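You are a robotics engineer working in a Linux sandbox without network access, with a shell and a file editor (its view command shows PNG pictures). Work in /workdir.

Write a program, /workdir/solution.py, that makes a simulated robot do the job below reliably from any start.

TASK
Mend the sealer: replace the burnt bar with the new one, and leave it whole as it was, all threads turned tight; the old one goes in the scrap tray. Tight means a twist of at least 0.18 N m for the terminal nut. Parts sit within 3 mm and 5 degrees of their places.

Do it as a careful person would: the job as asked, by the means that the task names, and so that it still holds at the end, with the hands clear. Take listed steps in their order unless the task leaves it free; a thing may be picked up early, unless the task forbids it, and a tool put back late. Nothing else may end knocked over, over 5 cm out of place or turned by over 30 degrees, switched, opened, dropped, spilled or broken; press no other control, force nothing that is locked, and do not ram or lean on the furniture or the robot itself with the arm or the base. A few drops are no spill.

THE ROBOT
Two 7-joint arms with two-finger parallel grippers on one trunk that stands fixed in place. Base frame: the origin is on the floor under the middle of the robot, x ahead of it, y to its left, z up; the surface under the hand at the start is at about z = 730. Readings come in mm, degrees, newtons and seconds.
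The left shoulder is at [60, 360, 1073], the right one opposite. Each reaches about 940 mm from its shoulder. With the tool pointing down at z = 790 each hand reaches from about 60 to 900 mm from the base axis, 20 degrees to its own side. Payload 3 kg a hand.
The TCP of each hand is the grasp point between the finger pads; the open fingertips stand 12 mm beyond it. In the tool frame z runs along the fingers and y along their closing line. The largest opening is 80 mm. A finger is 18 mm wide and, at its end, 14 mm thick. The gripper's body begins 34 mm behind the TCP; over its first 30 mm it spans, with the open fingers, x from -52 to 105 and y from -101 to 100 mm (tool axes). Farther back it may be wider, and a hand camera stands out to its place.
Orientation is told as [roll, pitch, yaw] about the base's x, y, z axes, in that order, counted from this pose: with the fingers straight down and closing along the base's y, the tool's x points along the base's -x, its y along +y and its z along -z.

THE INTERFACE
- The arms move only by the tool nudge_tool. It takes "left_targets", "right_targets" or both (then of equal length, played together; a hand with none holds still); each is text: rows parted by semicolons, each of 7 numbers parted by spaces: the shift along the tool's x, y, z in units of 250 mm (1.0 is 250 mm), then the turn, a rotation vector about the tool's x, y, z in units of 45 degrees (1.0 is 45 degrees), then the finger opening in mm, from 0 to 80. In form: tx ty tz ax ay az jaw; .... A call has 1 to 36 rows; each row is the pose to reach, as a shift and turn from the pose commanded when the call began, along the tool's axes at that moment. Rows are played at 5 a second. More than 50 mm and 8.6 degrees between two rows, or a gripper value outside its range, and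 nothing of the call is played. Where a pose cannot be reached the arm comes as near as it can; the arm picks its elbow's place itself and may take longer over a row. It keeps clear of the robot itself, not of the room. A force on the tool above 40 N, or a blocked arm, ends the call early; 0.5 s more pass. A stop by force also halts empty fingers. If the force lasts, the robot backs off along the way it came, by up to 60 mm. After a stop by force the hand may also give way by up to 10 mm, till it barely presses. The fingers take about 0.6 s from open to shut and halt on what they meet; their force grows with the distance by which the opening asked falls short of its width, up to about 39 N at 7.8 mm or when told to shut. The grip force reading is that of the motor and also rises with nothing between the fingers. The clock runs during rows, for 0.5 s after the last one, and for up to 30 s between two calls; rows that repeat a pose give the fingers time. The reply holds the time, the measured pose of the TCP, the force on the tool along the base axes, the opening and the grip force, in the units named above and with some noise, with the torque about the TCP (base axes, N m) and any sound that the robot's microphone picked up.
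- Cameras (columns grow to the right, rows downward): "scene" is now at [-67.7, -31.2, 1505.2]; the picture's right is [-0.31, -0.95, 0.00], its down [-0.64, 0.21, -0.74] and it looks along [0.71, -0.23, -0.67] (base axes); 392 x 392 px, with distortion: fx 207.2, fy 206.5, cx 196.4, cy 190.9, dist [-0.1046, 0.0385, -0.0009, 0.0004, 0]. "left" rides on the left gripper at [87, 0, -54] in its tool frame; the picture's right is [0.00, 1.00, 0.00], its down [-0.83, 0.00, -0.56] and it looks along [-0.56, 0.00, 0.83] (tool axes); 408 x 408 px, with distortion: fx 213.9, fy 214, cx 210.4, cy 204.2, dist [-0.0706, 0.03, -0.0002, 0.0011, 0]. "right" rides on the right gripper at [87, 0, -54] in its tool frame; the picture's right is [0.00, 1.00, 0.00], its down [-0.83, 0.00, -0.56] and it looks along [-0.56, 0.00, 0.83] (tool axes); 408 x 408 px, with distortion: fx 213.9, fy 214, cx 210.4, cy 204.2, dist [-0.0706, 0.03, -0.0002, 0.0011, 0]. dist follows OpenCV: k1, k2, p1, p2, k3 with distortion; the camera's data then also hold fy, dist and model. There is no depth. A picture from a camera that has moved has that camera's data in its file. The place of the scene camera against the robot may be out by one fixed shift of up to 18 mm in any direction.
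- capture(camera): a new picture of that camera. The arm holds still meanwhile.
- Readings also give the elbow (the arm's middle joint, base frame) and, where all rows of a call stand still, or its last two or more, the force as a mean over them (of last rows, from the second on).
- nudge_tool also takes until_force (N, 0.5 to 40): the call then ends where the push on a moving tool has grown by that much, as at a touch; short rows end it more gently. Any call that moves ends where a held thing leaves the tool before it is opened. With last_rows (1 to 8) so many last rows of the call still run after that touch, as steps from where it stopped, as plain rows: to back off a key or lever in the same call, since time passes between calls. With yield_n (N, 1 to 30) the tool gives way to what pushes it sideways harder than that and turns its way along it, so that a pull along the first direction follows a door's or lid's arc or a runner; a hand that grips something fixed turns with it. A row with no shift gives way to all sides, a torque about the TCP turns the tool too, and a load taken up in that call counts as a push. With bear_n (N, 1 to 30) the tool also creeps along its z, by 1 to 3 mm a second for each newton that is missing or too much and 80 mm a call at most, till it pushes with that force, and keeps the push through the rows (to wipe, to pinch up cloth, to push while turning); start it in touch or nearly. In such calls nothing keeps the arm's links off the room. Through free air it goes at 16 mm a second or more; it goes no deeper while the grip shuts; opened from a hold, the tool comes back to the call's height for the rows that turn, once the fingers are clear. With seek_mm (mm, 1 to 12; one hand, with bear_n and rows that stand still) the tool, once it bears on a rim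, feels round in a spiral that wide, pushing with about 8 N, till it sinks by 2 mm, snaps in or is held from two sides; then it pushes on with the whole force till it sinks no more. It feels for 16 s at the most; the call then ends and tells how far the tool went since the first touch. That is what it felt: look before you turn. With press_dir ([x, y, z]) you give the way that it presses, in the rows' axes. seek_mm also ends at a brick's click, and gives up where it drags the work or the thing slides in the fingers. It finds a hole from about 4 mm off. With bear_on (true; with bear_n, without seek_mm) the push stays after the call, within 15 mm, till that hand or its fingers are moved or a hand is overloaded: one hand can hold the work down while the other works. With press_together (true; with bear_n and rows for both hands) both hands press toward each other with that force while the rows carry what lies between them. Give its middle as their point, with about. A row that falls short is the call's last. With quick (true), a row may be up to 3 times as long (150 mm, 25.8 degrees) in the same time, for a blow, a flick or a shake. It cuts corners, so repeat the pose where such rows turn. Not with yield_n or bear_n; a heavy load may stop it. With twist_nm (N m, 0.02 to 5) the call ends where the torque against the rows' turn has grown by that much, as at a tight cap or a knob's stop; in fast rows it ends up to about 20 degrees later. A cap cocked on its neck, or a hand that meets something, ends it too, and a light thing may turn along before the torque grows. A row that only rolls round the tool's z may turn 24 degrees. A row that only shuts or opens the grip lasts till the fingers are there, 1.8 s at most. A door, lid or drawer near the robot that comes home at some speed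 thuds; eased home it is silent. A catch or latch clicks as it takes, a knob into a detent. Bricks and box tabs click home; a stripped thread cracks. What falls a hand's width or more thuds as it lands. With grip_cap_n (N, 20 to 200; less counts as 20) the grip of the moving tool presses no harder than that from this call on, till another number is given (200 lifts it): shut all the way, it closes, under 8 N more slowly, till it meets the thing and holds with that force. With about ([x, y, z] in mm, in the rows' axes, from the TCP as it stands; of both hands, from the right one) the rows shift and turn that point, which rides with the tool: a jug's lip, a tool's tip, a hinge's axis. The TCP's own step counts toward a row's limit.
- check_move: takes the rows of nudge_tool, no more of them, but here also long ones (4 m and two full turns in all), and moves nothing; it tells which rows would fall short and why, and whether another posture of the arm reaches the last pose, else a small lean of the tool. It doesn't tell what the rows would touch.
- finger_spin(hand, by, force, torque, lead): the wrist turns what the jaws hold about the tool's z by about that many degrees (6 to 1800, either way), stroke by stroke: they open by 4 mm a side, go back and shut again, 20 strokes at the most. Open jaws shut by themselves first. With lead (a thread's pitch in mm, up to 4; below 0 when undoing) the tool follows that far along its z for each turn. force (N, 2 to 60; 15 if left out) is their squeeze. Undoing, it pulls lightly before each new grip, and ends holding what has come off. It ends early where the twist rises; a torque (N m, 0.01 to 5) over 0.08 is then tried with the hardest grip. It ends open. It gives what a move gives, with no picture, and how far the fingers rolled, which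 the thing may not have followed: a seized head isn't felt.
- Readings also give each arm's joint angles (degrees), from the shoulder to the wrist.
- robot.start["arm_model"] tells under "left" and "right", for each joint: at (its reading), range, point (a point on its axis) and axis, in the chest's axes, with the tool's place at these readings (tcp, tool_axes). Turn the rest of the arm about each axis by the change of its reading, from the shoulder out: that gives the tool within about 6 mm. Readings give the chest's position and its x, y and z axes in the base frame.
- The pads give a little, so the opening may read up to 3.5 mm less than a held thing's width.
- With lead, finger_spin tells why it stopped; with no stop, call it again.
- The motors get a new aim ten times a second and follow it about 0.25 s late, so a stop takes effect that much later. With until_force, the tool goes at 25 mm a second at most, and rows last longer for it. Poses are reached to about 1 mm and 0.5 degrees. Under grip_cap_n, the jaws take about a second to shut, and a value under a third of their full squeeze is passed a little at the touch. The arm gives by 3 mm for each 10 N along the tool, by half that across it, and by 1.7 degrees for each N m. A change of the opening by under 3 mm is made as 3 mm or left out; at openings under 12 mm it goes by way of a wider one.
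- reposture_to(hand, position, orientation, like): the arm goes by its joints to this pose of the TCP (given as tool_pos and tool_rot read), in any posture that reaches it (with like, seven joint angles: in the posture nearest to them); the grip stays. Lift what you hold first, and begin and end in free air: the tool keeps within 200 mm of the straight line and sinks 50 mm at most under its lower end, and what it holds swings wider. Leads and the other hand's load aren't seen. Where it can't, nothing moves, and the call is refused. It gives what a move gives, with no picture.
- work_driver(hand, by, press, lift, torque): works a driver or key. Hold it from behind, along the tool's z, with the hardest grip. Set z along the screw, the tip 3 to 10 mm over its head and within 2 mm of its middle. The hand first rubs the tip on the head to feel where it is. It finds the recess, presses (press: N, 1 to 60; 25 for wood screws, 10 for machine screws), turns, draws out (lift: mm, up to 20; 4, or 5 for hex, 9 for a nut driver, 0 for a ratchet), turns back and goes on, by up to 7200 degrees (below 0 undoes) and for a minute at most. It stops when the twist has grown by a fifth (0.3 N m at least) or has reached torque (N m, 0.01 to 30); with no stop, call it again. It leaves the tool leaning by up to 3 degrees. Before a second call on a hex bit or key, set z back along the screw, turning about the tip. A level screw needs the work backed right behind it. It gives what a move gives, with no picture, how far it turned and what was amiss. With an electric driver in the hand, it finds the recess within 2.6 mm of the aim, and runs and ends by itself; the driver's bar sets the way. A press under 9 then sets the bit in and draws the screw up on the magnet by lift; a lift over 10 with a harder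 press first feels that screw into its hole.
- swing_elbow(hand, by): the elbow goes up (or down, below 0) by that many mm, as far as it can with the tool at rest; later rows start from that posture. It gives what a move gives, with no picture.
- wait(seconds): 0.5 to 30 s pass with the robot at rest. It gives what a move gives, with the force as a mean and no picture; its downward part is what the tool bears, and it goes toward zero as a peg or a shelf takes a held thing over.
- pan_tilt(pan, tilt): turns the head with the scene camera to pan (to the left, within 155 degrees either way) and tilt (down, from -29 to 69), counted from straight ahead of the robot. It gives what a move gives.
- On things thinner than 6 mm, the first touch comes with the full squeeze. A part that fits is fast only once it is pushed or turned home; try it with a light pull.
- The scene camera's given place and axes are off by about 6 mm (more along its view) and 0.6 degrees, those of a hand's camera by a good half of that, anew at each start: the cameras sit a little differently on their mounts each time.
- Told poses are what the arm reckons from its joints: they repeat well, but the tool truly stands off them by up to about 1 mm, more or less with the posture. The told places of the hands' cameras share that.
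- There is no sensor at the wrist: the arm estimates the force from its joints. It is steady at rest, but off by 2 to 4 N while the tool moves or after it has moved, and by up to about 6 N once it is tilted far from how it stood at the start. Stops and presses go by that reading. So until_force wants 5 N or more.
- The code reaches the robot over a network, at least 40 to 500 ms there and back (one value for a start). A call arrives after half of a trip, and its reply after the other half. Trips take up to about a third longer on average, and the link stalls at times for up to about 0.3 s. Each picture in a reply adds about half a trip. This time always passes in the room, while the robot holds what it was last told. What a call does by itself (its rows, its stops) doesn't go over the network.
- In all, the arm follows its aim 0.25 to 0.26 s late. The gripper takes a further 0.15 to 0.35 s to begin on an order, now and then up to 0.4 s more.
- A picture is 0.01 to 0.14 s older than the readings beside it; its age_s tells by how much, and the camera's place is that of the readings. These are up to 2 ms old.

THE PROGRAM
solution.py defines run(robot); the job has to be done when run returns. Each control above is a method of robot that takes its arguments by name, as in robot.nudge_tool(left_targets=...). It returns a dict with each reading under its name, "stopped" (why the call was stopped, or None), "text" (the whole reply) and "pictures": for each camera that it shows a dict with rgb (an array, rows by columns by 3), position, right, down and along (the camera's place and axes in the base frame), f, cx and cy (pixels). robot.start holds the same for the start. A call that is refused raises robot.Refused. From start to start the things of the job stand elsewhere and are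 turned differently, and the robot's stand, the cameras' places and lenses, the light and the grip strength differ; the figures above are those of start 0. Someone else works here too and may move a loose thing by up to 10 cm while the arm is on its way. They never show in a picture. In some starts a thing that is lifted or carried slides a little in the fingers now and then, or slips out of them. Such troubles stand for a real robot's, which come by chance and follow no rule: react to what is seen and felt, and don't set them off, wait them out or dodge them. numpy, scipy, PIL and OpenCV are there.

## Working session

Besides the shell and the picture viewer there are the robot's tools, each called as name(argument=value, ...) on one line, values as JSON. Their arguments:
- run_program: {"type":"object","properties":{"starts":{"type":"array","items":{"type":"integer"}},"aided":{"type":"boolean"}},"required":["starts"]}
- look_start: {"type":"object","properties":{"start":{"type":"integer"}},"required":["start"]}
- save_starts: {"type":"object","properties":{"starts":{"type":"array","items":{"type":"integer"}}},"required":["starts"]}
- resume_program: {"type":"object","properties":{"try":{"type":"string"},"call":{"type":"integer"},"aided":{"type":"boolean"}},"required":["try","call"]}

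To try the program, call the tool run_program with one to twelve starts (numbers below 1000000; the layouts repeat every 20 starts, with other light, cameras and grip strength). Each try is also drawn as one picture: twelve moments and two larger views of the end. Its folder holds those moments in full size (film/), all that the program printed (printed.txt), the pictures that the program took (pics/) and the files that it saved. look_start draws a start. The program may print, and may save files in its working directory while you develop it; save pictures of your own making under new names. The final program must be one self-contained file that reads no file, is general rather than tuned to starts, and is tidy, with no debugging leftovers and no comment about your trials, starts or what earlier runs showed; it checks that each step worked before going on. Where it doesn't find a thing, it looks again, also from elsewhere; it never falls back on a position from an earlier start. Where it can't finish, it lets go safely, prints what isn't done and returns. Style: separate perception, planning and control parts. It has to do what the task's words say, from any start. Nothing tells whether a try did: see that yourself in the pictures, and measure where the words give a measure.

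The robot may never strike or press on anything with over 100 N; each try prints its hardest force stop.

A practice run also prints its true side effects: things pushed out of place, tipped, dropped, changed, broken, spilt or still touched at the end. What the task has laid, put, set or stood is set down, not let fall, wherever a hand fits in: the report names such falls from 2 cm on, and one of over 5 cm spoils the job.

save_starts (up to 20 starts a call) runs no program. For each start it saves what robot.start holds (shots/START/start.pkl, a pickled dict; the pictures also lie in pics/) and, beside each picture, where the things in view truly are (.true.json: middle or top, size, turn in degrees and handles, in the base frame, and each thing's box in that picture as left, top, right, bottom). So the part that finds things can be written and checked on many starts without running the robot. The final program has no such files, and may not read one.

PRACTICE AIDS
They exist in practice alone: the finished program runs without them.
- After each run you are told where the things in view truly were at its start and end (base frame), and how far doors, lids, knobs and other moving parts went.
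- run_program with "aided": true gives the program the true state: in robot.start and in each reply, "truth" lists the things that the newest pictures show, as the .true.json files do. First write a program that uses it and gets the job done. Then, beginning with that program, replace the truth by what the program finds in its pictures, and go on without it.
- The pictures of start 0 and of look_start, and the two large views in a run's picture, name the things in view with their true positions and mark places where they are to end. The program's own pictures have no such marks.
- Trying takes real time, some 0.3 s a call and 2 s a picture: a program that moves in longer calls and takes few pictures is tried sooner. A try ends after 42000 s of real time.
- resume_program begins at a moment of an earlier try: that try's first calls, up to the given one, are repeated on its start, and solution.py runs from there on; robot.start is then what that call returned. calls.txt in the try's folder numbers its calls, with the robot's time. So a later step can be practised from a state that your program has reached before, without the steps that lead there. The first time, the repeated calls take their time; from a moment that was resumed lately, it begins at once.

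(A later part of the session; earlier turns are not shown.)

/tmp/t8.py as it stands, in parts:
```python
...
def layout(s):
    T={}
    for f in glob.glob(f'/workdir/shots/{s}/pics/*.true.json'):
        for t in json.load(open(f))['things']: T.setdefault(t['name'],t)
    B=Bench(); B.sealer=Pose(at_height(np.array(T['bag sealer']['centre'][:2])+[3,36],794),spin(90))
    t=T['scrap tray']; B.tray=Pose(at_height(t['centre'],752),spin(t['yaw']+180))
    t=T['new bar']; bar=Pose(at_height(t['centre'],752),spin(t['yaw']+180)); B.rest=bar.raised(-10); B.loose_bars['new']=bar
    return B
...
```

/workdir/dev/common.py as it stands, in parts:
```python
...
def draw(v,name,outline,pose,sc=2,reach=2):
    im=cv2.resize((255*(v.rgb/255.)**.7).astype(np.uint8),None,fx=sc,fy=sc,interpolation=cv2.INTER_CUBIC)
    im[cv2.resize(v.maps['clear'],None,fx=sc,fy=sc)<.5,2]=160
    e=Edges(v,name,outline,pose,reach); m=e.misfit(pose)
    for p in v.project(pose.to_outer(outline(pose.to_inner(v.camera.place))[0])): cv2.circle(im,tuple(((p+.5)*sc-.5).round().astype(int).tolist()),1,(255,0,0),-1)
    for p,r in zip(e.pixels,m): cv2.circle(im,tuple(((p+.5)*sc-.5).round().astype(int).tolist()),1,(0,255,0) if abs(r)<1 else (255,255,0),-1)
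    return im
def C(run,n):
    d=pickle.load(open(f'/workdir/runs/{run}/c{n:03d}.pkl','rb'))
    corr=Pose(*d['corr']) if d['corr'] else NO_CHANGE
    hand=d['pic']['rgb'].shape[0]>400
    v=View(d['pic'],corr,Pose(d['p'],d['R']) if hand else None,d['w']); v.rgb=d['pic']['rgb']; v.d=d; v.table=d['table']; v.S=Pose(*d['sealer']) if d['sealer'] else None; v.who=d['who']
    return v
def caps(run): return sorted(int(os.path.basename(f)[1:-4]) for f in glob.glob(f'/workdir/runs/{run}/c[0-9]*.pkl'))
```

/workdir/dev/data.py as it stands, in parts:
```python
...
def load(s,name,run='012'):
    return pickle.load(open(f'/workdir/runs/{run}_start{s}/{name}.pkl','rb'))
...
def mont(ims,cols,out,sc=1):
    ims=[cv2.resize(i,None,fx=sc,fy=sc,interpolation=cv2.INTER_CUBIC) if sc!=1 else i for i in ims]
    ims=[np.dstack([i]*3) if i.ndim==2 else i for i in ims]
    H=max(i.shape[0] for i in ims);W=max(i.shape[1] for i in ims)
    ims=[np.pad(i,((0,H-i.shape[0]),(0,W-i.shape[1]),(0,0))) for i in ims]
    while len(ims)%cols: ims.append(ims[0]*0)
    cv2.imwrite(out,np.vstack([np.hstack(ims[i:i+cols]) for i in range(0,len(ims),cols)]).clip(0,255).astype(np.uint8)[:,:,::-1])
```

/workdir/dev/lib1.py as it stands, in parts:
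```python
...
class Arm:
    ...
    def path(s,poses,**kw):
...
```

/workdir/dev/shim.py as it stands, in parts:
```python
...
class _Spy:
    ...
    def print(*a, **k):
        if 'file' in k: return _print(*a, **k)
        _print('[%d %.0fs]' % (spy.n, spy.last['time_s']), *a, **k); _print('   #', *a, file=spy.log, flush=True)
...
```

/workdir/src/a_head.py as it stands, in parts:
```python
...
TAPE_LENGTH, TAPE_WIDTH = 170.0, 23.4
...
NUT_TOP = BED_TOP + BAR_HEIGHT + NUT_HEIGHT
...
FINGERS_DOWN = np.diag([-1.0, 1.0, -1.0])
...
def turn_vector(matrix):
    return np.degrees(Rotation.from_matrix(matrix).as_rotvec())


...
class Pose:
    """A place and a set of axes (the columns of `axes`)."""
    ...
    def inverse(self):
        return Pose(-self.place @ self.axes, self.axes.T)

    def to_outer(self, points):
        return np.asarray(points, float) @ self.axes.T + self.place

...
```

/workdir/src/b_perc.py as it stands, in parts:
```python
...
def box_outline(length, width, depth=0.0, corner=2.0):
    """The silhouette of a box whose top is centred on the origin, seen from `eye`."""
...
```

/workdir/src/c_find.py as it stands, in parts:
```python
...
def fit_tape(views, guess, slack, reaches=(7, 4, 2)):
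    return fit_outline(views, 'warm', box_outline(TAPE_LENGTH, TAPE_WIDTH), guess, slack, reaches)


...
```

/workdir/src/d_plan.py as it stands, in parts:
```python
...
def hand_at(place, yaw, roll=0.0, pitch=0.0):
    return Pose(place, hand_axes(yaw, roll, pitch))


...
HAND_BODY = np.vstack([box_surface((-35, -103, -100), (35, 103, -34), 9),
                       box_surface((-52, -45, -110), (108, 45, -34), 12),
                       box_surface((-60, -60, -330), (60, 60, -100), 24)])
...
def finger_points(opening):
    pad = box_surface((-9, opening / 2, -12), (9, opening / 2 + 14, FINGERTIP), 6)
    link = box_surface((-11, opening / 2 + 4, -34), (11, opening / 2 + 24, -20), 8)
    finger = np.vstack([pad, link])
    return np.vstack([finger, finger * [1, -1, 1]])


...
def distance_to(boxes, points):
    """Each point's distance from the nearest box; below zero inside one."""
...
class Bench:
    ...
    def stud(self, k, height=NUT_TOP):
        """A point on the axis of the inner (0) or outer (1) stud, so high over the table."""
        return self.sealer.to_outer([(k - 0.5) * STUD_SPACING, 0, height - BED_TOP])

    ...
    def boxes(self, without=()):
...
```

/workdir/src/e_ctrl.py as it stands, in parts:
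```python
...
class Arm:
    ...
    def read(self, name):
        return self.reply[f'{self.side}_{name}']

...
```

```bash
cd /workdir && cat dev/shim.py dev/common.py dev/build.sh dev/mont.py; cat /tmp/t8.py /tmp/t9.py; nproc; ls runs
```

```text
# ---- development only
import pickle as _pickle, traceback as _tb, sys as _sys
np.set_printoptions(precision=2, suppress=True, linewidth=200)
class _Spy:
    def __init__(s, robot):
        s._r = robot; s.start = robot.start; s.Refused = robot.Refused; s.n = 0; s.log = open('trace.txt', 'w'); s.job = None; s.last = robot.start
    def __getattr__(s, name):
        f = getattr(s._r, name)
        def call(**kw):
            r = f(**kw)
            if name == 'check_move': return r
            s.n += 1; full = r
            if name == 'capture': r = dict(s.last, **{k: r.get(k) for k in ('pictures', 'truth', 'stopped')}, text='')
            s.last = r
            fr = _sys._getframe(1); names = []
            while fr is not None and len(names) < 9:
                if fr.f_code.co_name not in ('play', 'move', 'call', 'run', '_run', 'do', '<listcomp>', '<module>') and fr.f_code.co_filename == call.__code__.co_filename: names.append(fr.f_code.co_name)
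                fr = fr.f_back
            opt = {k: v for k, v in kw.items() if 'targets' not in k}
            st = (r.get('stopped') or '').split('; the comm')[0][-70:]
            known = ('time_s', 'left_', 'right_', 'chest', 'head pan', 'right joints', 'left joints', 'stopped')
            x = [l[:200] for l in r['text'].split('\n') if l and not l.startswith(known)]
            print(s.n, '%.1f' % r['time_s'], name[:5], '<'.join(names[:4]), opt or '', r['right_tool_pos'], r['right_tool_rot'], 'F', r['right_force'], 'T', r['right_ft_torque'][2], 'w', r['right_width'], st, x or '', file=s.log, flush=True)
            if name == 'capture':
                j = s.job
                _pickle.dump(dict(pic=r['pictures'][kw['camera']], p=np.array(r['right_tool_pos']), R=Arm.pose.fget(type('A', (), {'read': lambda _, n: r['right_' + n]})()).axes,
                                  w=r['right_width'], truth=r.get('truth'), corr=j and (j.correction.place, j.correction.axes), table=j and j.bench.table,
                                  sealer=j and j.bench.sealer and (j.bench.sealer.place, j.bench.sealer.axes), who=names), open('c%03d.pkl' % s.n, 'wb'))
            return full
        return call
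_run = run
_init = Job.__init__
def _spy_init(self, robot):
    _init(self, robot); robot.job = self
Job.__init__ = _spy_init
_print = print
def run(robot):
    global print
    spy = _Spy(robot)
    def print(*a, **k):
        if 'file' in k: return _print(*a, **k)
        _print('[%d %.0fs]' % (spy.n, spy.last['time_s']), *a, **k); _print('   #', *a, file=spy.log, flush=True)
    try:
        globals().get('_experiment', _run)(spy)
    except Exception:
        _print(_tb.format_exc()[-500:])
        j = spy.job
        try:
            j.arm.holding = False
            j.arm.move(j.arm.aim.raised(40)); c = j.bench.sealer.place
            v = j.look(hand_at(c + [-175, 0, 240], 0), 80.0); r = spy.capture(camera='scene')
            for t in r.get('truth') or []:
                if 'terminal' in t['name'] or t['name'].endswith(' bar'): _print('   T', t['name'], t['centre'], t['yaw'], t['tilt'])
        except Exception:
            _print(_tb.format_exc()[-200:])

import sys; sys.path.insert(0,'/workdir/dev')
from data import *
for f in sorted(glob.glob('/workdir/src/[a-e]_*.py')): exec(compile(open(f).read(),f,'exec'))
np.set_printoptions(precision=2,suppress=True,linewidth=170)
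def V(s,n,corr=NO_CHANGE,run='012',op=80):
    d=load(s,n,run); v=View(d['pic'],corr,Pose(d['p'],d['R']),op); v.rgb=d['pic']['rgb']; return v
def draw(v,name,outline,pose,sc=2,reach=2):
    im=cv2.resize((255*(v.rgb/255.)**.7).astype(np.uint8),None,fx=sc,fy=sc,interpolation=cv2.INTER_CUBIC)
    im[cv2.resize(v.maps['clear'],None,fx=sc,fy=sc)<.5,2]=160
    e=Edges(v,name,outline,pose,reach); m=e.misfit(pose)
    for p in v.project(pose.to_outer(outline(pose.to_inner(v.camera.place))[0])): cv2.circle(im,tuple(((p+.5)*sc-.5).round().astype(int).tolist()),1,(255,0,0),-1)
    for p,r in zip(e.pixels,m): cv2.circle(im,tuple(((p+.5)*sc-.5).round().astype(int).tolist()),1,(0,255,0) if abs(r)<1 else (255,255,0),-1)
    return im
def C(run,n):
    d=pickle.load(open(f'/workdir/runs/{run}/c{n:03d}.pkl','rb'))
    corr=Pose(*d['corr']) if d['corr'] else NO_CHANGE
    hand=d['pic']['rgb'].shape[0]>400
    v=View(d['pic'],corr,Pose(d['p'],d['R']) if hand else None,d['w']); v.rgb=d['pic']['rgb']; v.d=d; v.table=d['table']; v.S=Pose(*d['sealer']) if d['sealer'] else None; v.who=d['who']
    return v
def caps(run): return sorted(int(os.path.basename(f)[1:-4]) for f in glob.glob(f'/workdir/runs/{run}/c[0-9]*.pkl'))
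#!/bin/bash
# build.sh final | dev [extra files]
cd /workdir
if [ "$1" = final ]; then cat src/[a-f]_*.py > solution.py; else shift; cat src/[a-f]_*.py dev/shim.py "$@" > solution.py; fi
python3 -m py_compile solution.py && wc -l solution.py
import sys,cv2,numpy as np
# mont.py out scale cols files...
out,sc,cols=sys.argv[1],float(sys.argv[2]),int(sys.argv[3])
ims=[]
for f in sys.argv[4:]:
    rot=f.endswith('@'); f=f.rstrip('@')
    im=cv2.imread(f)
    if rot: im=im[::-1,::-1]
    if ims: sz=(ims[0].shape[1],ims[0].shape[0])
    else: sz=(int(im.shape[1]*sc),int(im.shape[0]*sc))
    ims.append(cv2.resize(im,sz,interpolation=cv2.INTER_CUBIC))
while len(ims)%cols: ims.append(ims[0]*0)
cv2.imwrite(out,np.vstack([np.hstack(ims[i:i+cols]) for i in range(0,len(ims),cols)]))
exec(open('/workdir/dev/common.py').read())
import time
def layout(s):
    T={}
    for f in glob.glob(f'/workdir/shots/{s}/pics/*.true.json'):
        for t in json.load(open(f))['things']: T.setdefault(t['name'],t)
    B=Bench(); B.sealer=Pose(at_height(np.array(T['bag sealer']['centre'][:2])+[3,36],794),spin(90))
    t=T['scrap tray']; B.tray=Pose(at_height(t['centre'],752),spin(t['yaw']+180))
    t=T['new bar']; bar=Pose(at_height(t['centre'],752),spin(t['yaw']+180)); B.rest=bar.raised(-10); B.loose_bars['new']=bar
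    return B
if __name__=='__main__':
  for s in range(20):
    B=layout(s); B.nut_on_stud=[False,False]; B.bar_on_sealer=False; bar=B.loose_bars['new']
    def best(fr,z,need):
        C=[]
        for roll in (0,3,6,9,12,15,18,22,26):
            for off in (0,-10,10,-20,20,-30,30,-40,40):
                for sg in (1,-1):
                    C.append((roll+abs(off)*.3,roll*sg,off))
        for c,roll,off in sorted(C):
            t=hand_at(at_height(fr.to_outer([off,0,0]),z),fr.yaw,roll)
            if B.room([t],HAND_BODY)>need: return roll,off
    print(s,'bar',best(bar,755,4),best(bar,752.5,4),'tray',best(B.tray,747.5,6))
exec(open('/tmp/t8.py').read().split("if __name__")[0])
for s in range(20):
    B=layout(s); t0=time.time()
    st=pickle.load(open(f'/workdir/shots/{s}/start.pkl','rb')); bl=find_blue(View(st['pictures']['scene']),730,(620,-100),450)
    sp=[]
    for k in (0,1):
        p,y=B.nut_parking('n%d'%k,B.stud(k)); B.loose_nuts['n%d'%k]=Pose(p+15*UP,np.eye(3)); sp.append(B.sealer.to_inner(p)[:2].round())
    B.nut_on_stud=[False,False]; B.bar_on_sealer=False; bar=B.loose_bars['new']
    g=B.bar_grip('new',bar); ih=hand_at(3.8*UP,0).inverse(); t=B.tray_release(ih)
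    pts=np.vstack([HAND_BODY,finger_points(24),ih.to_outer(BAR_SHAPE)])
    w=B.route(B.sealer.raised(10+31)@ih.inverse(),t.raised(32),pts)
    print(s,None if bl is None else (bl-B.sealer.place)[:2],sp,bar.to_inner(g.place),hand_angles(g),'tray',B.tray.to_inner(t.place),hand_angles(t),w and len(w),np.round(B.stroke_range(0)),'%.1fs'%(time.time()-t0))
2
002_start0
003_start0
004_start0
005_start0
006_start0
007_start0
008_start0
009_start0
010_start0
011_start0
012_start10
012_start11
012_start12
012_start13
012_start15
012_start17
012_start4
012_start5
012_start6
012_start7
012_start8
012_start9
013_start0
013_start1
013_start9
014_start0
015_start1
015_start13
015_start17
015_start19
015_start3
015_start5
015_start8
015_start9
```

View /workdir/start0/pics/000_scene.png

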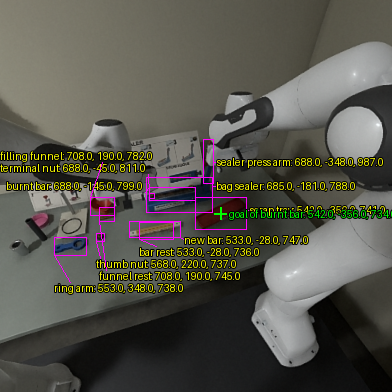

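```bash
cd /workdir && ls runs/015_start1 | head -20; ls runs/015_start1/film | head -3; cat dev/data.py; grep -n "unscrew\|park_nut" runs/015_start19/trace.txt | tail -8 | cut -c1-260; cat runs/015_start1/printed.txt | cut -c1-200 | head -70
```

```text
c002.pkl
c004.pkl
c006.pkl
c008.pkl
c010.pkl
c012.pkl
c019.pkl
c021.pkl
c023.pkl
c025.pkl
c046.pkl
c067.pkl
c074.pkl
c076.pkl
c078.pkl
c086.pkl
c091.pkl
c093.pkl
c095.pkl
c100.pkl
00_0s.png
01_18s.png
02_38s.png
import pickle,numpy as np,cv2,sys,glob,json,os
STARTS=[4,5,6,7,8,9,10,11,12,13,15,17]
def load(s,name,run='012'):
    return pickle.load(open(f'/workdir/runs/{run}_start{s}/{name}.pkl','rb'))
def truth(d,name): return [t for t in d['truth'] or [] if t['name']==name]
def mont(ims,cols,out,sc=1):
    ims=[cv2.resize(i,None,fx=sc,fy=sc,interpolation=cv2.INTER_CUBIC) if sc!=1 else i for i in ims]
    ims=[np.dstack([i]*3) if i.ndim==2 else i for i in ims]
    H=max(i.shape[0] for i in ims);W=max(i.shape[1] for i in ims)
    ims=[np.pad(i,((0,H-i.shape[0]),(0,W-i.shape[1]),(0,0))) for i in ims]
    while len(ims)%cols: ims.append(ims[0]*0)
    cv2.imwrite(out,np.vstack([np.hstack(ims[i:i+cols]) for i in range(0,len(ims),cols)]).clip(0,255).astype(np.uint8)[:,:,::-1])
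44:40 158.9 nudge strokes<unscrew  [687.3, -245.7, 823.9] [-0.2, -0.1, -85.6] F [0.9, 0.1, 0.0] T 0.1 w 27.3  
45:41 171.4 nudge strokes<unscrew  [687.3, -244.8, 825.5] [0.0, -0.1, -52.0] F [1.5, -0.1, -1.1] T 0.17 w 26.5  
46:42 172.8 nudge set_opening<unscrew  [687.2, -245.3, 825.3] [0.1, 0.0, -52.0] F [1.4, 0.3, -0.6] T 0.25 w 35.5  
47:43 173.7 nudge settle<unscrew  [687.1, -245.4, 822.6] [0.1, 0.0, -52.0] F [1.2, 0.0, 0.1] T 0.21 w 35.5  
48:44 175.2 nudge set_opening<grip<unscrew  [687.2, -245.3, 822.8] [0.1, 0.0, -52.0] F [1.4, 0.0, 0.3] T 0.22 w 26.7  
49:45 175.2 captu look<nut_in_hand<unscrew {'camera': 'right'} [687.2, -245.3, 822.8] [0.1, 0.0, -52.0] F [1.4, 0.0, 0.3] T 0.22 w 26.7  
51:46 177.3 nudge lower<unscrew {'until_force': 6.0} [687.4, -245.7, 835.3] [0.1, -0.1, -52.0] F [0.6, -0.2, -1.4] T 0.17 w 26.7  
52:47 179.2 nudge travel<park_nut  [638.6, -179.0, 800.2] [0.0, 0.1, -29.4] F [-0.6, -1.2, 4.0] T 0.16 w 26.4  tool passed its limit at 124 N (the readings are from after the stop) ['stops so far: 1, the hardest at 124 N']
[6 8s]   calibrated 2 1.0 198.34 [-0.2  0.6 -2.9] [ 682.95 -150.39  794.  ] 89.94
[12 16s]   calibrated 5 1.0 199.78 [ 5.6  3.  -1.5] [ 687.46 -145.18  794.  ] 89.9
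[15 23s]   touch 0.5
[25 35s]   calibrated 9 1.0 199.58 [ 5.7  3.4 -1.9] [ 687.52 -145.24  794.5 ] 89.91
[46 174s]   nut in hand [ 0.13 -0.07 -1.5 ] [ 0.25 -0.11 -0.94] 1.0 fixed z [ 1.1  -0.05 -1.5 ]
[49 182s]   parked at [ 517.5 -114.4  745.4] table 730.5
[67 273s]   nut in hand [-0.09  0.06 -1.5 ] [ 0.03 -0.16 -1.13] 1.0 fixed z [ 0.59 -0.12 -1.5 ]
[70 281s]   parked at [528.4 -44.9 745.5] table 730.5
[76 292s]   sealer [-0.6  -0.08  0.  ] 0.02 [ 686.92 -145.32  794.5 ] 0.81
[84 303s]   tray release [ 496.2 -306.   748.6] [85.1  0.   0.3]
[87 312s]   laid True [-0.3 -0.1 -0.1]
[93 326s]   sealer [ 0.2  -0.23  0.  ] 0.06 [ 687.13 -145.55  794.5 ] 0.85
[95 329s]   bar at [595.3 -57.7 751.8] 88.1 1.0 grip [-32.   0.   1.] [88.1 -9.   0. ]
[100 336s]   bar in hand [-32.29   0.43   1.09] [-32.6   -0.9    1.15] [9.42 0.25 0.34] 1.0
[102 339s]   bar in hand [-32.6   -0.9    1.15] [-32.88  -0.9    1.81] [9.44 0.54 0.29] 1.0
[104 342s]   try 0 0 [ 0.14  0.18 24.09] 0.15 False [ 0.44 -0.32 16.89] 0.15 [-0.6, 0.5, 0.7]
[105 342s]   bar in hand [-32.88  -0.9    1.81] [-33.01  -0.98   1.57] [9.49 0.31 0.25] 1.0
[106 346s]   seated [ 0.25 -0.28  3.62]
[109 348s]   lies [ 0.29 -0.5  -0.52] 0.02 1.0
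[113 359s]   sealer [-0.14 -0.04  0.  ] -0.01 [ 686.99 -145.59  794.5 ] 0.83
[115 363s]   nut at [528.04 -45.05 745.5 ] 1.0
[122 370s]   nut in hand [ 0.16 -0.05 -1.  ] [-0.24 -0.16 -0.62] 1.0 fixed z [ 0.34 -0.12 -1.  ]
[125 375s]   nut in hand [-0.24 -0.16 -0.62] [-0.34 -0.17 -0.58] 1.0 fixed z [-0.28 -0.17 -0.62]
[132 383s]   peck 0 0 [-0.48  0.12  1.88] [-0.28  0.32 -6.52] [-0.6, 1.6, 1.2]
[133 383s]   nut top [0.13 0.25 5.49] 1.0
[137 412s]   nut top [-0.02 -0.06  3.37] 1.0
[141 443s]   nut top [0.12 0.4  1.28] 1.0
[143 452s]   nut top [-0.01  0.21  0.54] 1.0
[145 463s]   tighten True 119.9 0.02 0.04 27.3
[147 475s]   tighten False 119.3 -0.05 -0.12 26.9
[149 480s]   tighten False 10.6 0.1 -0.01 26.2
[151 483s]   tighten False 11.8 0.05 -0.29 26.2
[153 487s]   tighten False 13.2 0.07 -0.24 26.2
[154 487s]   nut top [ 0.2   0.77 -0.2 ] 1.0
[160 499s]   sealer [-0.02  0.16  0.  ] 0.01 [ 686.97 -145.43  794.5 ] 0.83
[162 503s]   nut at [ 516.9  -114.63  745.5 ] 1.0
[171 512s]   nut in hand [ 0.11  0.97 -1.3 ] [-0.23 -0.15 -0.8 ] 1.0 fixed z [ 0.52 -0.1  -1.3 ]
[174 516s]   nut in hand [-0.23 -0.15 -0.8 ] [-0.42 -0.17 -0.67] 1.0 fixed z [-0.22 -0.16 -0.8 ]
[181 524s]   peck 0 0 [-0.28  0.29  1.97] [-0.1   0.03 -6.33] [-0.3, 0.7, 1.3]
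[182 524s]   nut top [ 0.03 -0.26  5.55] 1.0
[187 574s]   nut top [-1.01 -0.47  3.  ] 1.0
[192 621s]   nut top [-1.54 -0.52  0.95] 1.0
[194 628s]   nut top [-1.94 -1.17  0.23] 1.0
[196 635s]   tighten True 50.6 -0.08 0.11 26.2
[198 642s]   tighten True 50.8 -0.01 -0.01 26.9
[200 648s]   tighten True 50.6 0.1 0.0 26.6
[202 655s]   tighten True 50.9 0.22 -0.19 26.9
[204 662s]   tighten True 50.9 -0.01 0.17 26.9
[206 668s]   tighten True 50.5 -0.02 0.11 26.2
[208 675s]   tighten False 49.5 0.12 0.02 26.2
[210 680s]   tighten False 22.5 0.12 -0.3 26.2
[212 684s]   tighten False 1.0 -0.06 -0.24 27.3
[214 687s]   tighten False 1.7 -0.18 0.06 27.3
[216 692s]   tighten False 22.0 -0.11 -0.17 26.2
[218 696s]   tighten False 0.6 0.19 -0.36 27.3
[219 696s]   nut top [-2.55 -1.91 -0.5 ] 1.0
```

```bash
cd /workdir && cat > /tmp/a1.py <<'E'
exec(open('/tmp/t8.py').read().split("if __name__")[0])
B=layout(19); B.nut_on_stud=[False,True]
t=hand_at(B.stud(0,NUT_TOP+16.5),-52)
for b in B.boxes()[:8]: print(round(distance_to([b],t.to_outer(HAND_BODY)).min(),1), round(distance_to([b],t.to_outer(finger_points(27))).min(),1),end=' | ')
E
python3 /tmp/a1.py; echo; grep "#" runs/015_start13/trace.txt | sed -n 11,26p | cut -c1-170; grep "#" runs/015_start3/trace.txt | sed -n 9,24p | cut -c1-170; grep -c crack runs/015_start1/trace.txt; grep -o "\['.*" runs/01[345]*/trace.txt | cut -c1-150 | sort | uniq -c | sort -rn | head -12
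```

```text
79.5 33.5 | 93.5 47.5 | 75.5 29.5 | 65.5 19.5 | 23.5 24.2 | -9.7 26.5 | 53.5 12.2 | 90.5 158.7 | 
   #   laid True [0.3 0.1 4.3]
   #   sealer [-0.09 -0.05  0.  ] 0.09 [ 688.12 -145.02  794.5 ] 0.88
   #   bar at [ 467.4 -150.5  752.9] 80.8 1.0 grip [0. 0. 1.] [80.8  0.   0. ]
   #   bar in hand [ 0.64 -0.12  0.96] [ 0.48 -0.04  1.01] [ 0.35  0.28 -0.13] 1.0
   #   bar in hand [ 0.48 -0.04  1.01] [-2.81  0.03  1.  ] [0.44 0.92 0.01] 0.76
   #   try 0 0 [-0.06 -0.16 24.33] -0.13 True [-0.07  0.04 23.62] -0.14 [0.2, 0.1, 1.7]
   #   bar in hand [-2.81  0.03  1.  ] [-4.35  0.07  1.46] [0.26 1.19 0.03] 0.84
   #   try 0 0 [-0.8  -0.3  23.93] 0.18 True [-0.1  -0.11 23.22] -0.02 [0.1, 0.5, -0.9]
   #   bar in hand [-4.35  0.07  1.46] [-5.06  0.1   1.81] [0.17 1.77 0.04] 0.82
   #   try 1 0 [ 1.03  0.22 24.05] 0.01 True [ 1.22 -0.09 22.81] -0.1 [-0.3, -0.2, 0.6]
   #   bar in hand [-5.06  0.1   1.81] [-5.65  0.1   1.91] [0.33 2.06 0.04] 0.84
   #   try -1 0 [-0.86 -0.08 24.1 ] -0.0 True [-0.58 -0.59 22.76] -0.1 [1.3, -1.8, -1.6]
   #   bar in hand [-5.65  0.1   1.91] [-6.22  0.12  1.98] [0.01 2.42 0.02] 0.84
   #   try 0 1 [ 0.12  0.73 24.3 ] -0.11 True [ 0.    0.2  22.34] -0.42 [-0.6, -1.9, -0.2]
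   #   bar in hand [-6.22  0.12  1.98] [-6.77  0.12  2.01] [0.16 2.87 0.  ] 0.84
   #   try 0 -1 [ 0.38 -1.15 24.43] 0.05 True [-0.33 -1.45 22.88] 0.05 [0.5, 0.1, 0.3]
   #   sealer [-0.41 -0.38  0.  ] 0.16 [ 636.8  -244.07  794.1 ] 0.77
   #   tray release [ 490.7 -410.2  749.6] [106.9  -7.9   0.1]
   #   laid True [ 1.1 -0.4  0.1]
   #   sealer [ 0.04 -0.31  0.  ] -0.03 [ 636.83 -244.38  794.1 ] 0.8
   #   bar at [ 504.3 -170.7  754.2] 85.8 0.75 grip [0. 0. 1.] [85.8 -3.   0. ]
   #   bar in hand [-0.25  0.22  1.14] [-0.97 -0.19  3.97] [1.3  0.38 0.33] 0.79
   #   bar in hand [-0.97 -0.19  3.97] [-1.57 -0.05  3.49] [-0.43  1.53  0.52] 0.97
   #   try 0 0 [ 0.25 -0.01 23.76] 0.17 False [ 0.58 -0.18 19.67] 0.28 [-0.2, 2.2, 2.1]
   #   bar in hand [-1.57 -0.05  3.49] [-1.5   0.04  3.43] [-1.72  1.62  0.5 ] 0.98
   #   bar in hand [-1.57 -0.05  3.49] [-1.51  0.05  3.42] [-2.51  1.66  0.51] 0.95
   #   try 0 0 [-0.12  0.11 24.42] -0.32 False [-0.29 -0.49 19.24] -0.21 [-0.5, 1.4, 4.6]
   #   bar in hand [-1.51  0.05  3.42] [-1.53  0.09  3.45] [-2.66  1.25  0.45] 0.93
   #   seated [ 0.22  0.12 10.55]
   #   lies [0.56 0.66 6.04] 7.21 0.72
   #   sealer [0.2  1.75 0.  ] -0.04 [ 637.03 -242.63  794.1 ] 0.57
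   #   nut at [ 436.66 -143.38  745.1 ] 1.0
0
      2 runs/015_start9/trace.txt:['stops so far: 1, the hardest at 40 N']
      2 runs/015_start8/trace.txt:['stops so far: 1, the hardest at 97 N']
      2 runs/015_start5/trace.txt:['stops so far: 1, the hardest at 46 N']
      2 runs/015_start19/trace.txt:['stops so far: 1, the hardest at 124 N']
      1 runs/015_start9/trace.txt:['heard: thud', 'stops so far: 1, the hardest at 40 N']
      1 runs/015_start8/trace.txt:['heard: thud', 'stops so far: 1, the hardest at 97 N']
      1 runs/015_start5/trace.txt:['heard: thud', 'stops so far: 1, the hardest at 46 N']
      1 runs/015_start19/trace.txt:['heard: thud', 'stops so far: 1, the hardest at 124 N']
```

```bash
cd /workdir && cat > /tmp/a2.py <<'E'
exec(open('/workdir/dev/common.py').read())
ims=[]
for run in ('015_start13','015_start3'):
    L=[n for n in caps(run) if 'bar_in_hand' in C(run,n).who]
    print(run,L)
    for n in (L[0],L[1],L[2],L[-1]): ims.append((255*(C(run,n).rgb/255.)**.7))
mont(ims,4,'v/a.png')
E
python3 /tmp/a2.py
```

```text
015_start13 [98, 100, 106, 115, 120, 124, 128]
015_start3 [99, 101, 104, 106, 109]
```

View /workdir/v/a.png

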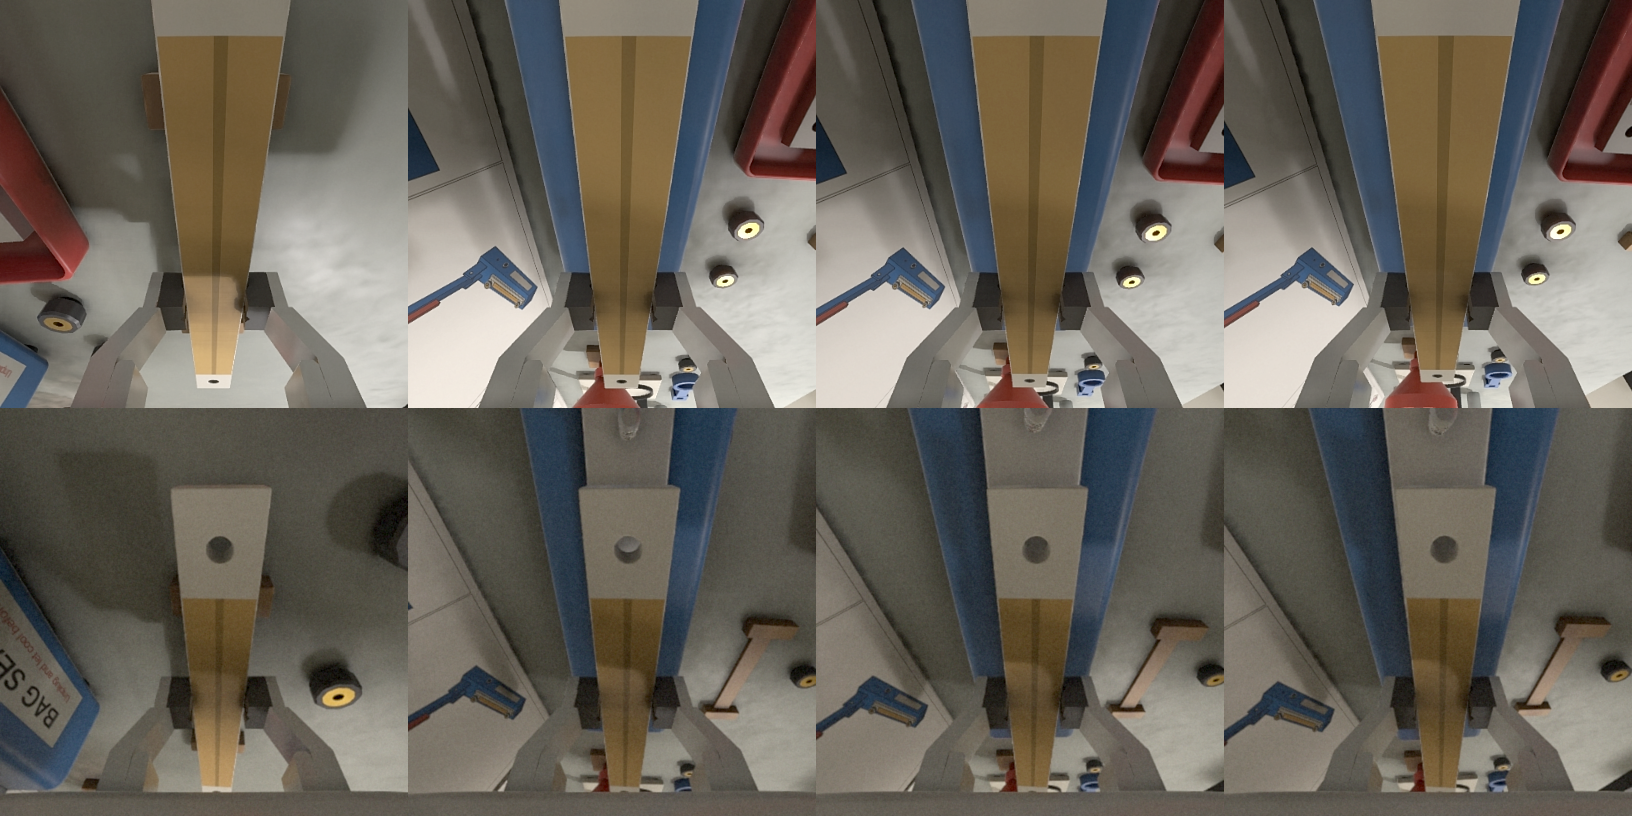

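```bash
cd /workdir && cat > /tmp/a3.py <<'E'
exec(open('/workdir/dev/common.py').read())
ims=[]
v0=C('015_start13',98); g=Pose([0.48,-0.04,1.01],FINGERS_DOWN)
for n in (98,100):
    v=C('015_start13',n)
    f,sh=fit_tape([v],v.tool@g,[4,1,3,3,4,1,.3],(12,6,3,2)); ih=v.tool.inverse()@f; print(ih.place,turn_vector(FINGERS_DOWN@ih.axes),sh)
    f2,sh=fit_tape([v],v.tool@g,[4,1,3,3,4,1,.3],(4,2)); ih=v.tool.inverse()@f2; print(ih.place,turn_vector(FINGERS_DOWN@ih.axes),sh)
    ims.append(draw(v,'warm',box_outline(TAPE_LENGTH,TAPE_WIDTH),f,2))
mont(ims,2,'v/a.png')
for n in caps('015_start3'):
    v=C('015_start3',n)
    for t in v.d['truth'] or []:
        if t['name'] in('new bar','bar rest') and (n<6 or 90<n<100): print(n,v.who[1],t['name'],t['centre'],t['yaw'])
E
python3 /tmp/a3.py
```

```text
[ 0.78 -0.28  0.9 ] [ 0.38  0.24 -0.17] 1.0
[ 0.78 -0.28  0.9 ] [ 0.39  0.24 -0.17] 1.0
[-3.25 -0.22  0.63] [0.45 0.94 0.04] 0.7733333333333333
[ 0.1  -0.18  1.45] [ 0.04  0.75 -0.  ] 0.8441558441558441Traceback (most recent call last):
  File "/tmp/a3.py", line 13, in <module>
    if t['name'] in('new bar','bar rest') and (n<6 or 90<n<100): print(n,v.who[1],t['name'],t['centre'],t['yaw'])
                                                                         ~~~~~^^^
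IndexError: list index out of range
```

View /workdir/v/a.png

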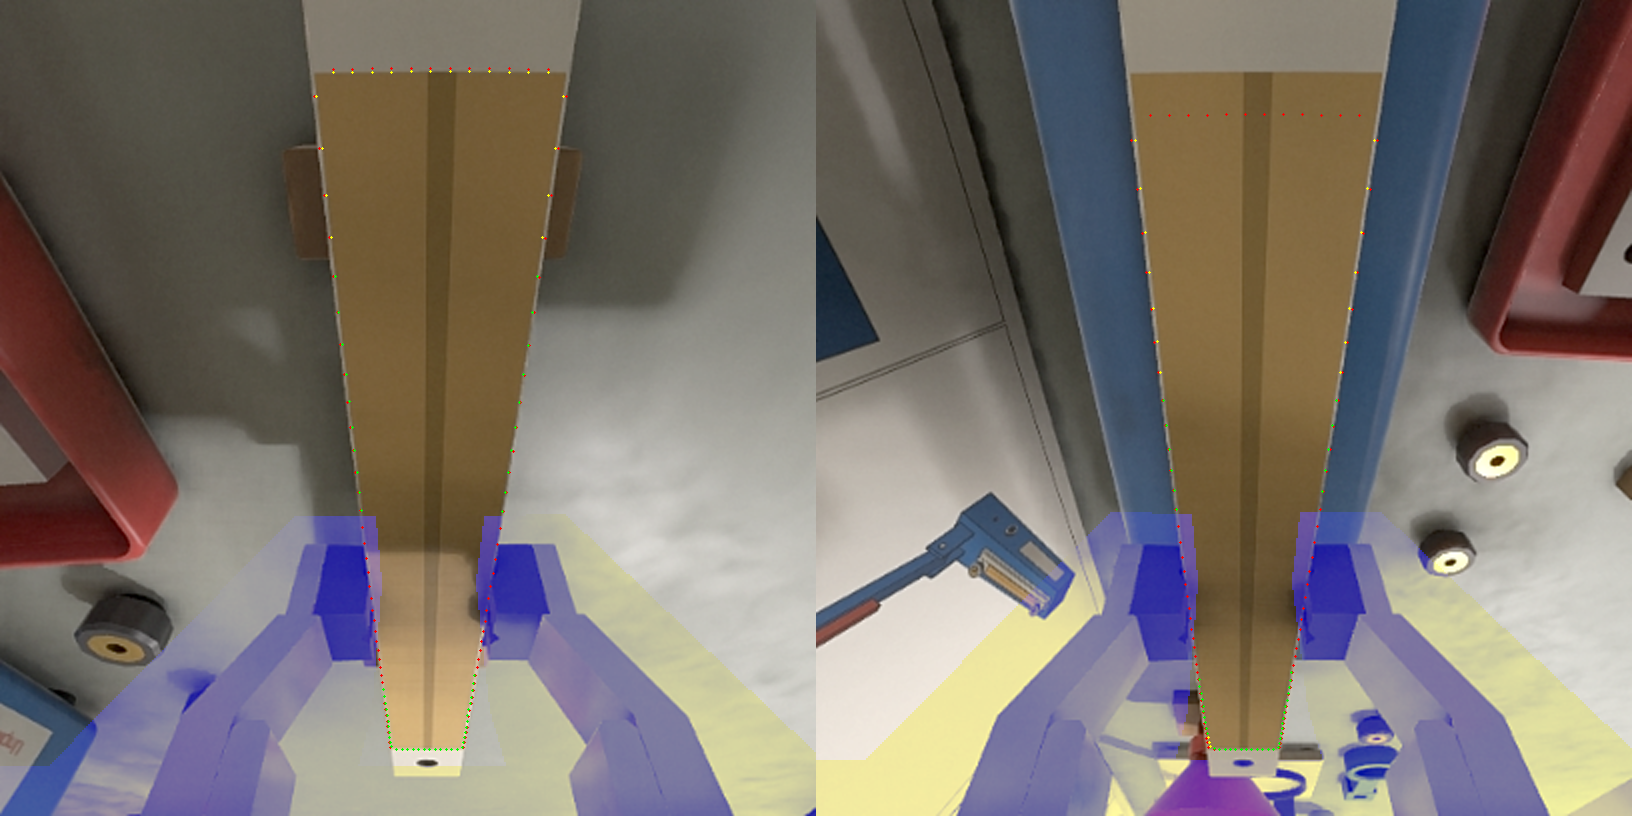

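```bash
cd /workdir && cat > /tmp/a4.py <<'E'
exec(open('/workdir/dev/common.py').read())
for run in sorted(glob.glob('runs/01[45]_*')):
  run=os.path.basename(run); last={}
  for n in caps(run):
    d=pickle.load(open(f'/workdir/runs/{run}/c{n:03d}.pkl','rb'))
    for t in d['truth'] or []:
        if t['name'] in('new bar','bar rest','scrap tray','bag sealer','thumb nut'):
            c=np.array(t['centre'])
            if t['name'] in last and np.linalg.norm(c-last[t['name']])>3.5 and t['name']!='new bar': print(run,n,d['who'][-2:],t['name'],last[t['name']],c)
            last[t['name']]=c
v=C('015_start3',4); print([ (t['name'],t['centre'],t['yaw']) for t in v.d['truth'] if 'bar' in t['name']])
print(v.d['truth'][0])
ims=[]
for run,n in (('015_start3',4),('015_start17',4),('015_start9',caps('015_start9')[-2]),('015_start5',caps('015_start5')[-2])):
    ims.append(255*(C(run,n).rgb/255.)**.8)
mont(ims,2,'v/a.png',2)
E
python3 /tmp/a4.py
```

```text
[('new bar', [507.0, -140.0, 747.0], -94.0), ('burnt bar', [638.0, -245.0, 799.0], -90.0), ('bar rest', [507.0, -140.0, 736.0], -94.0)]
{'name': 'new bar', 'centre': [507.0, -140.0, 747.0], 'size': [230.0, 24.0, 10.0], 'yaw': -94.0, 'tilt': 0, 'foot_top_z': [742.0, 752.0]}
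```

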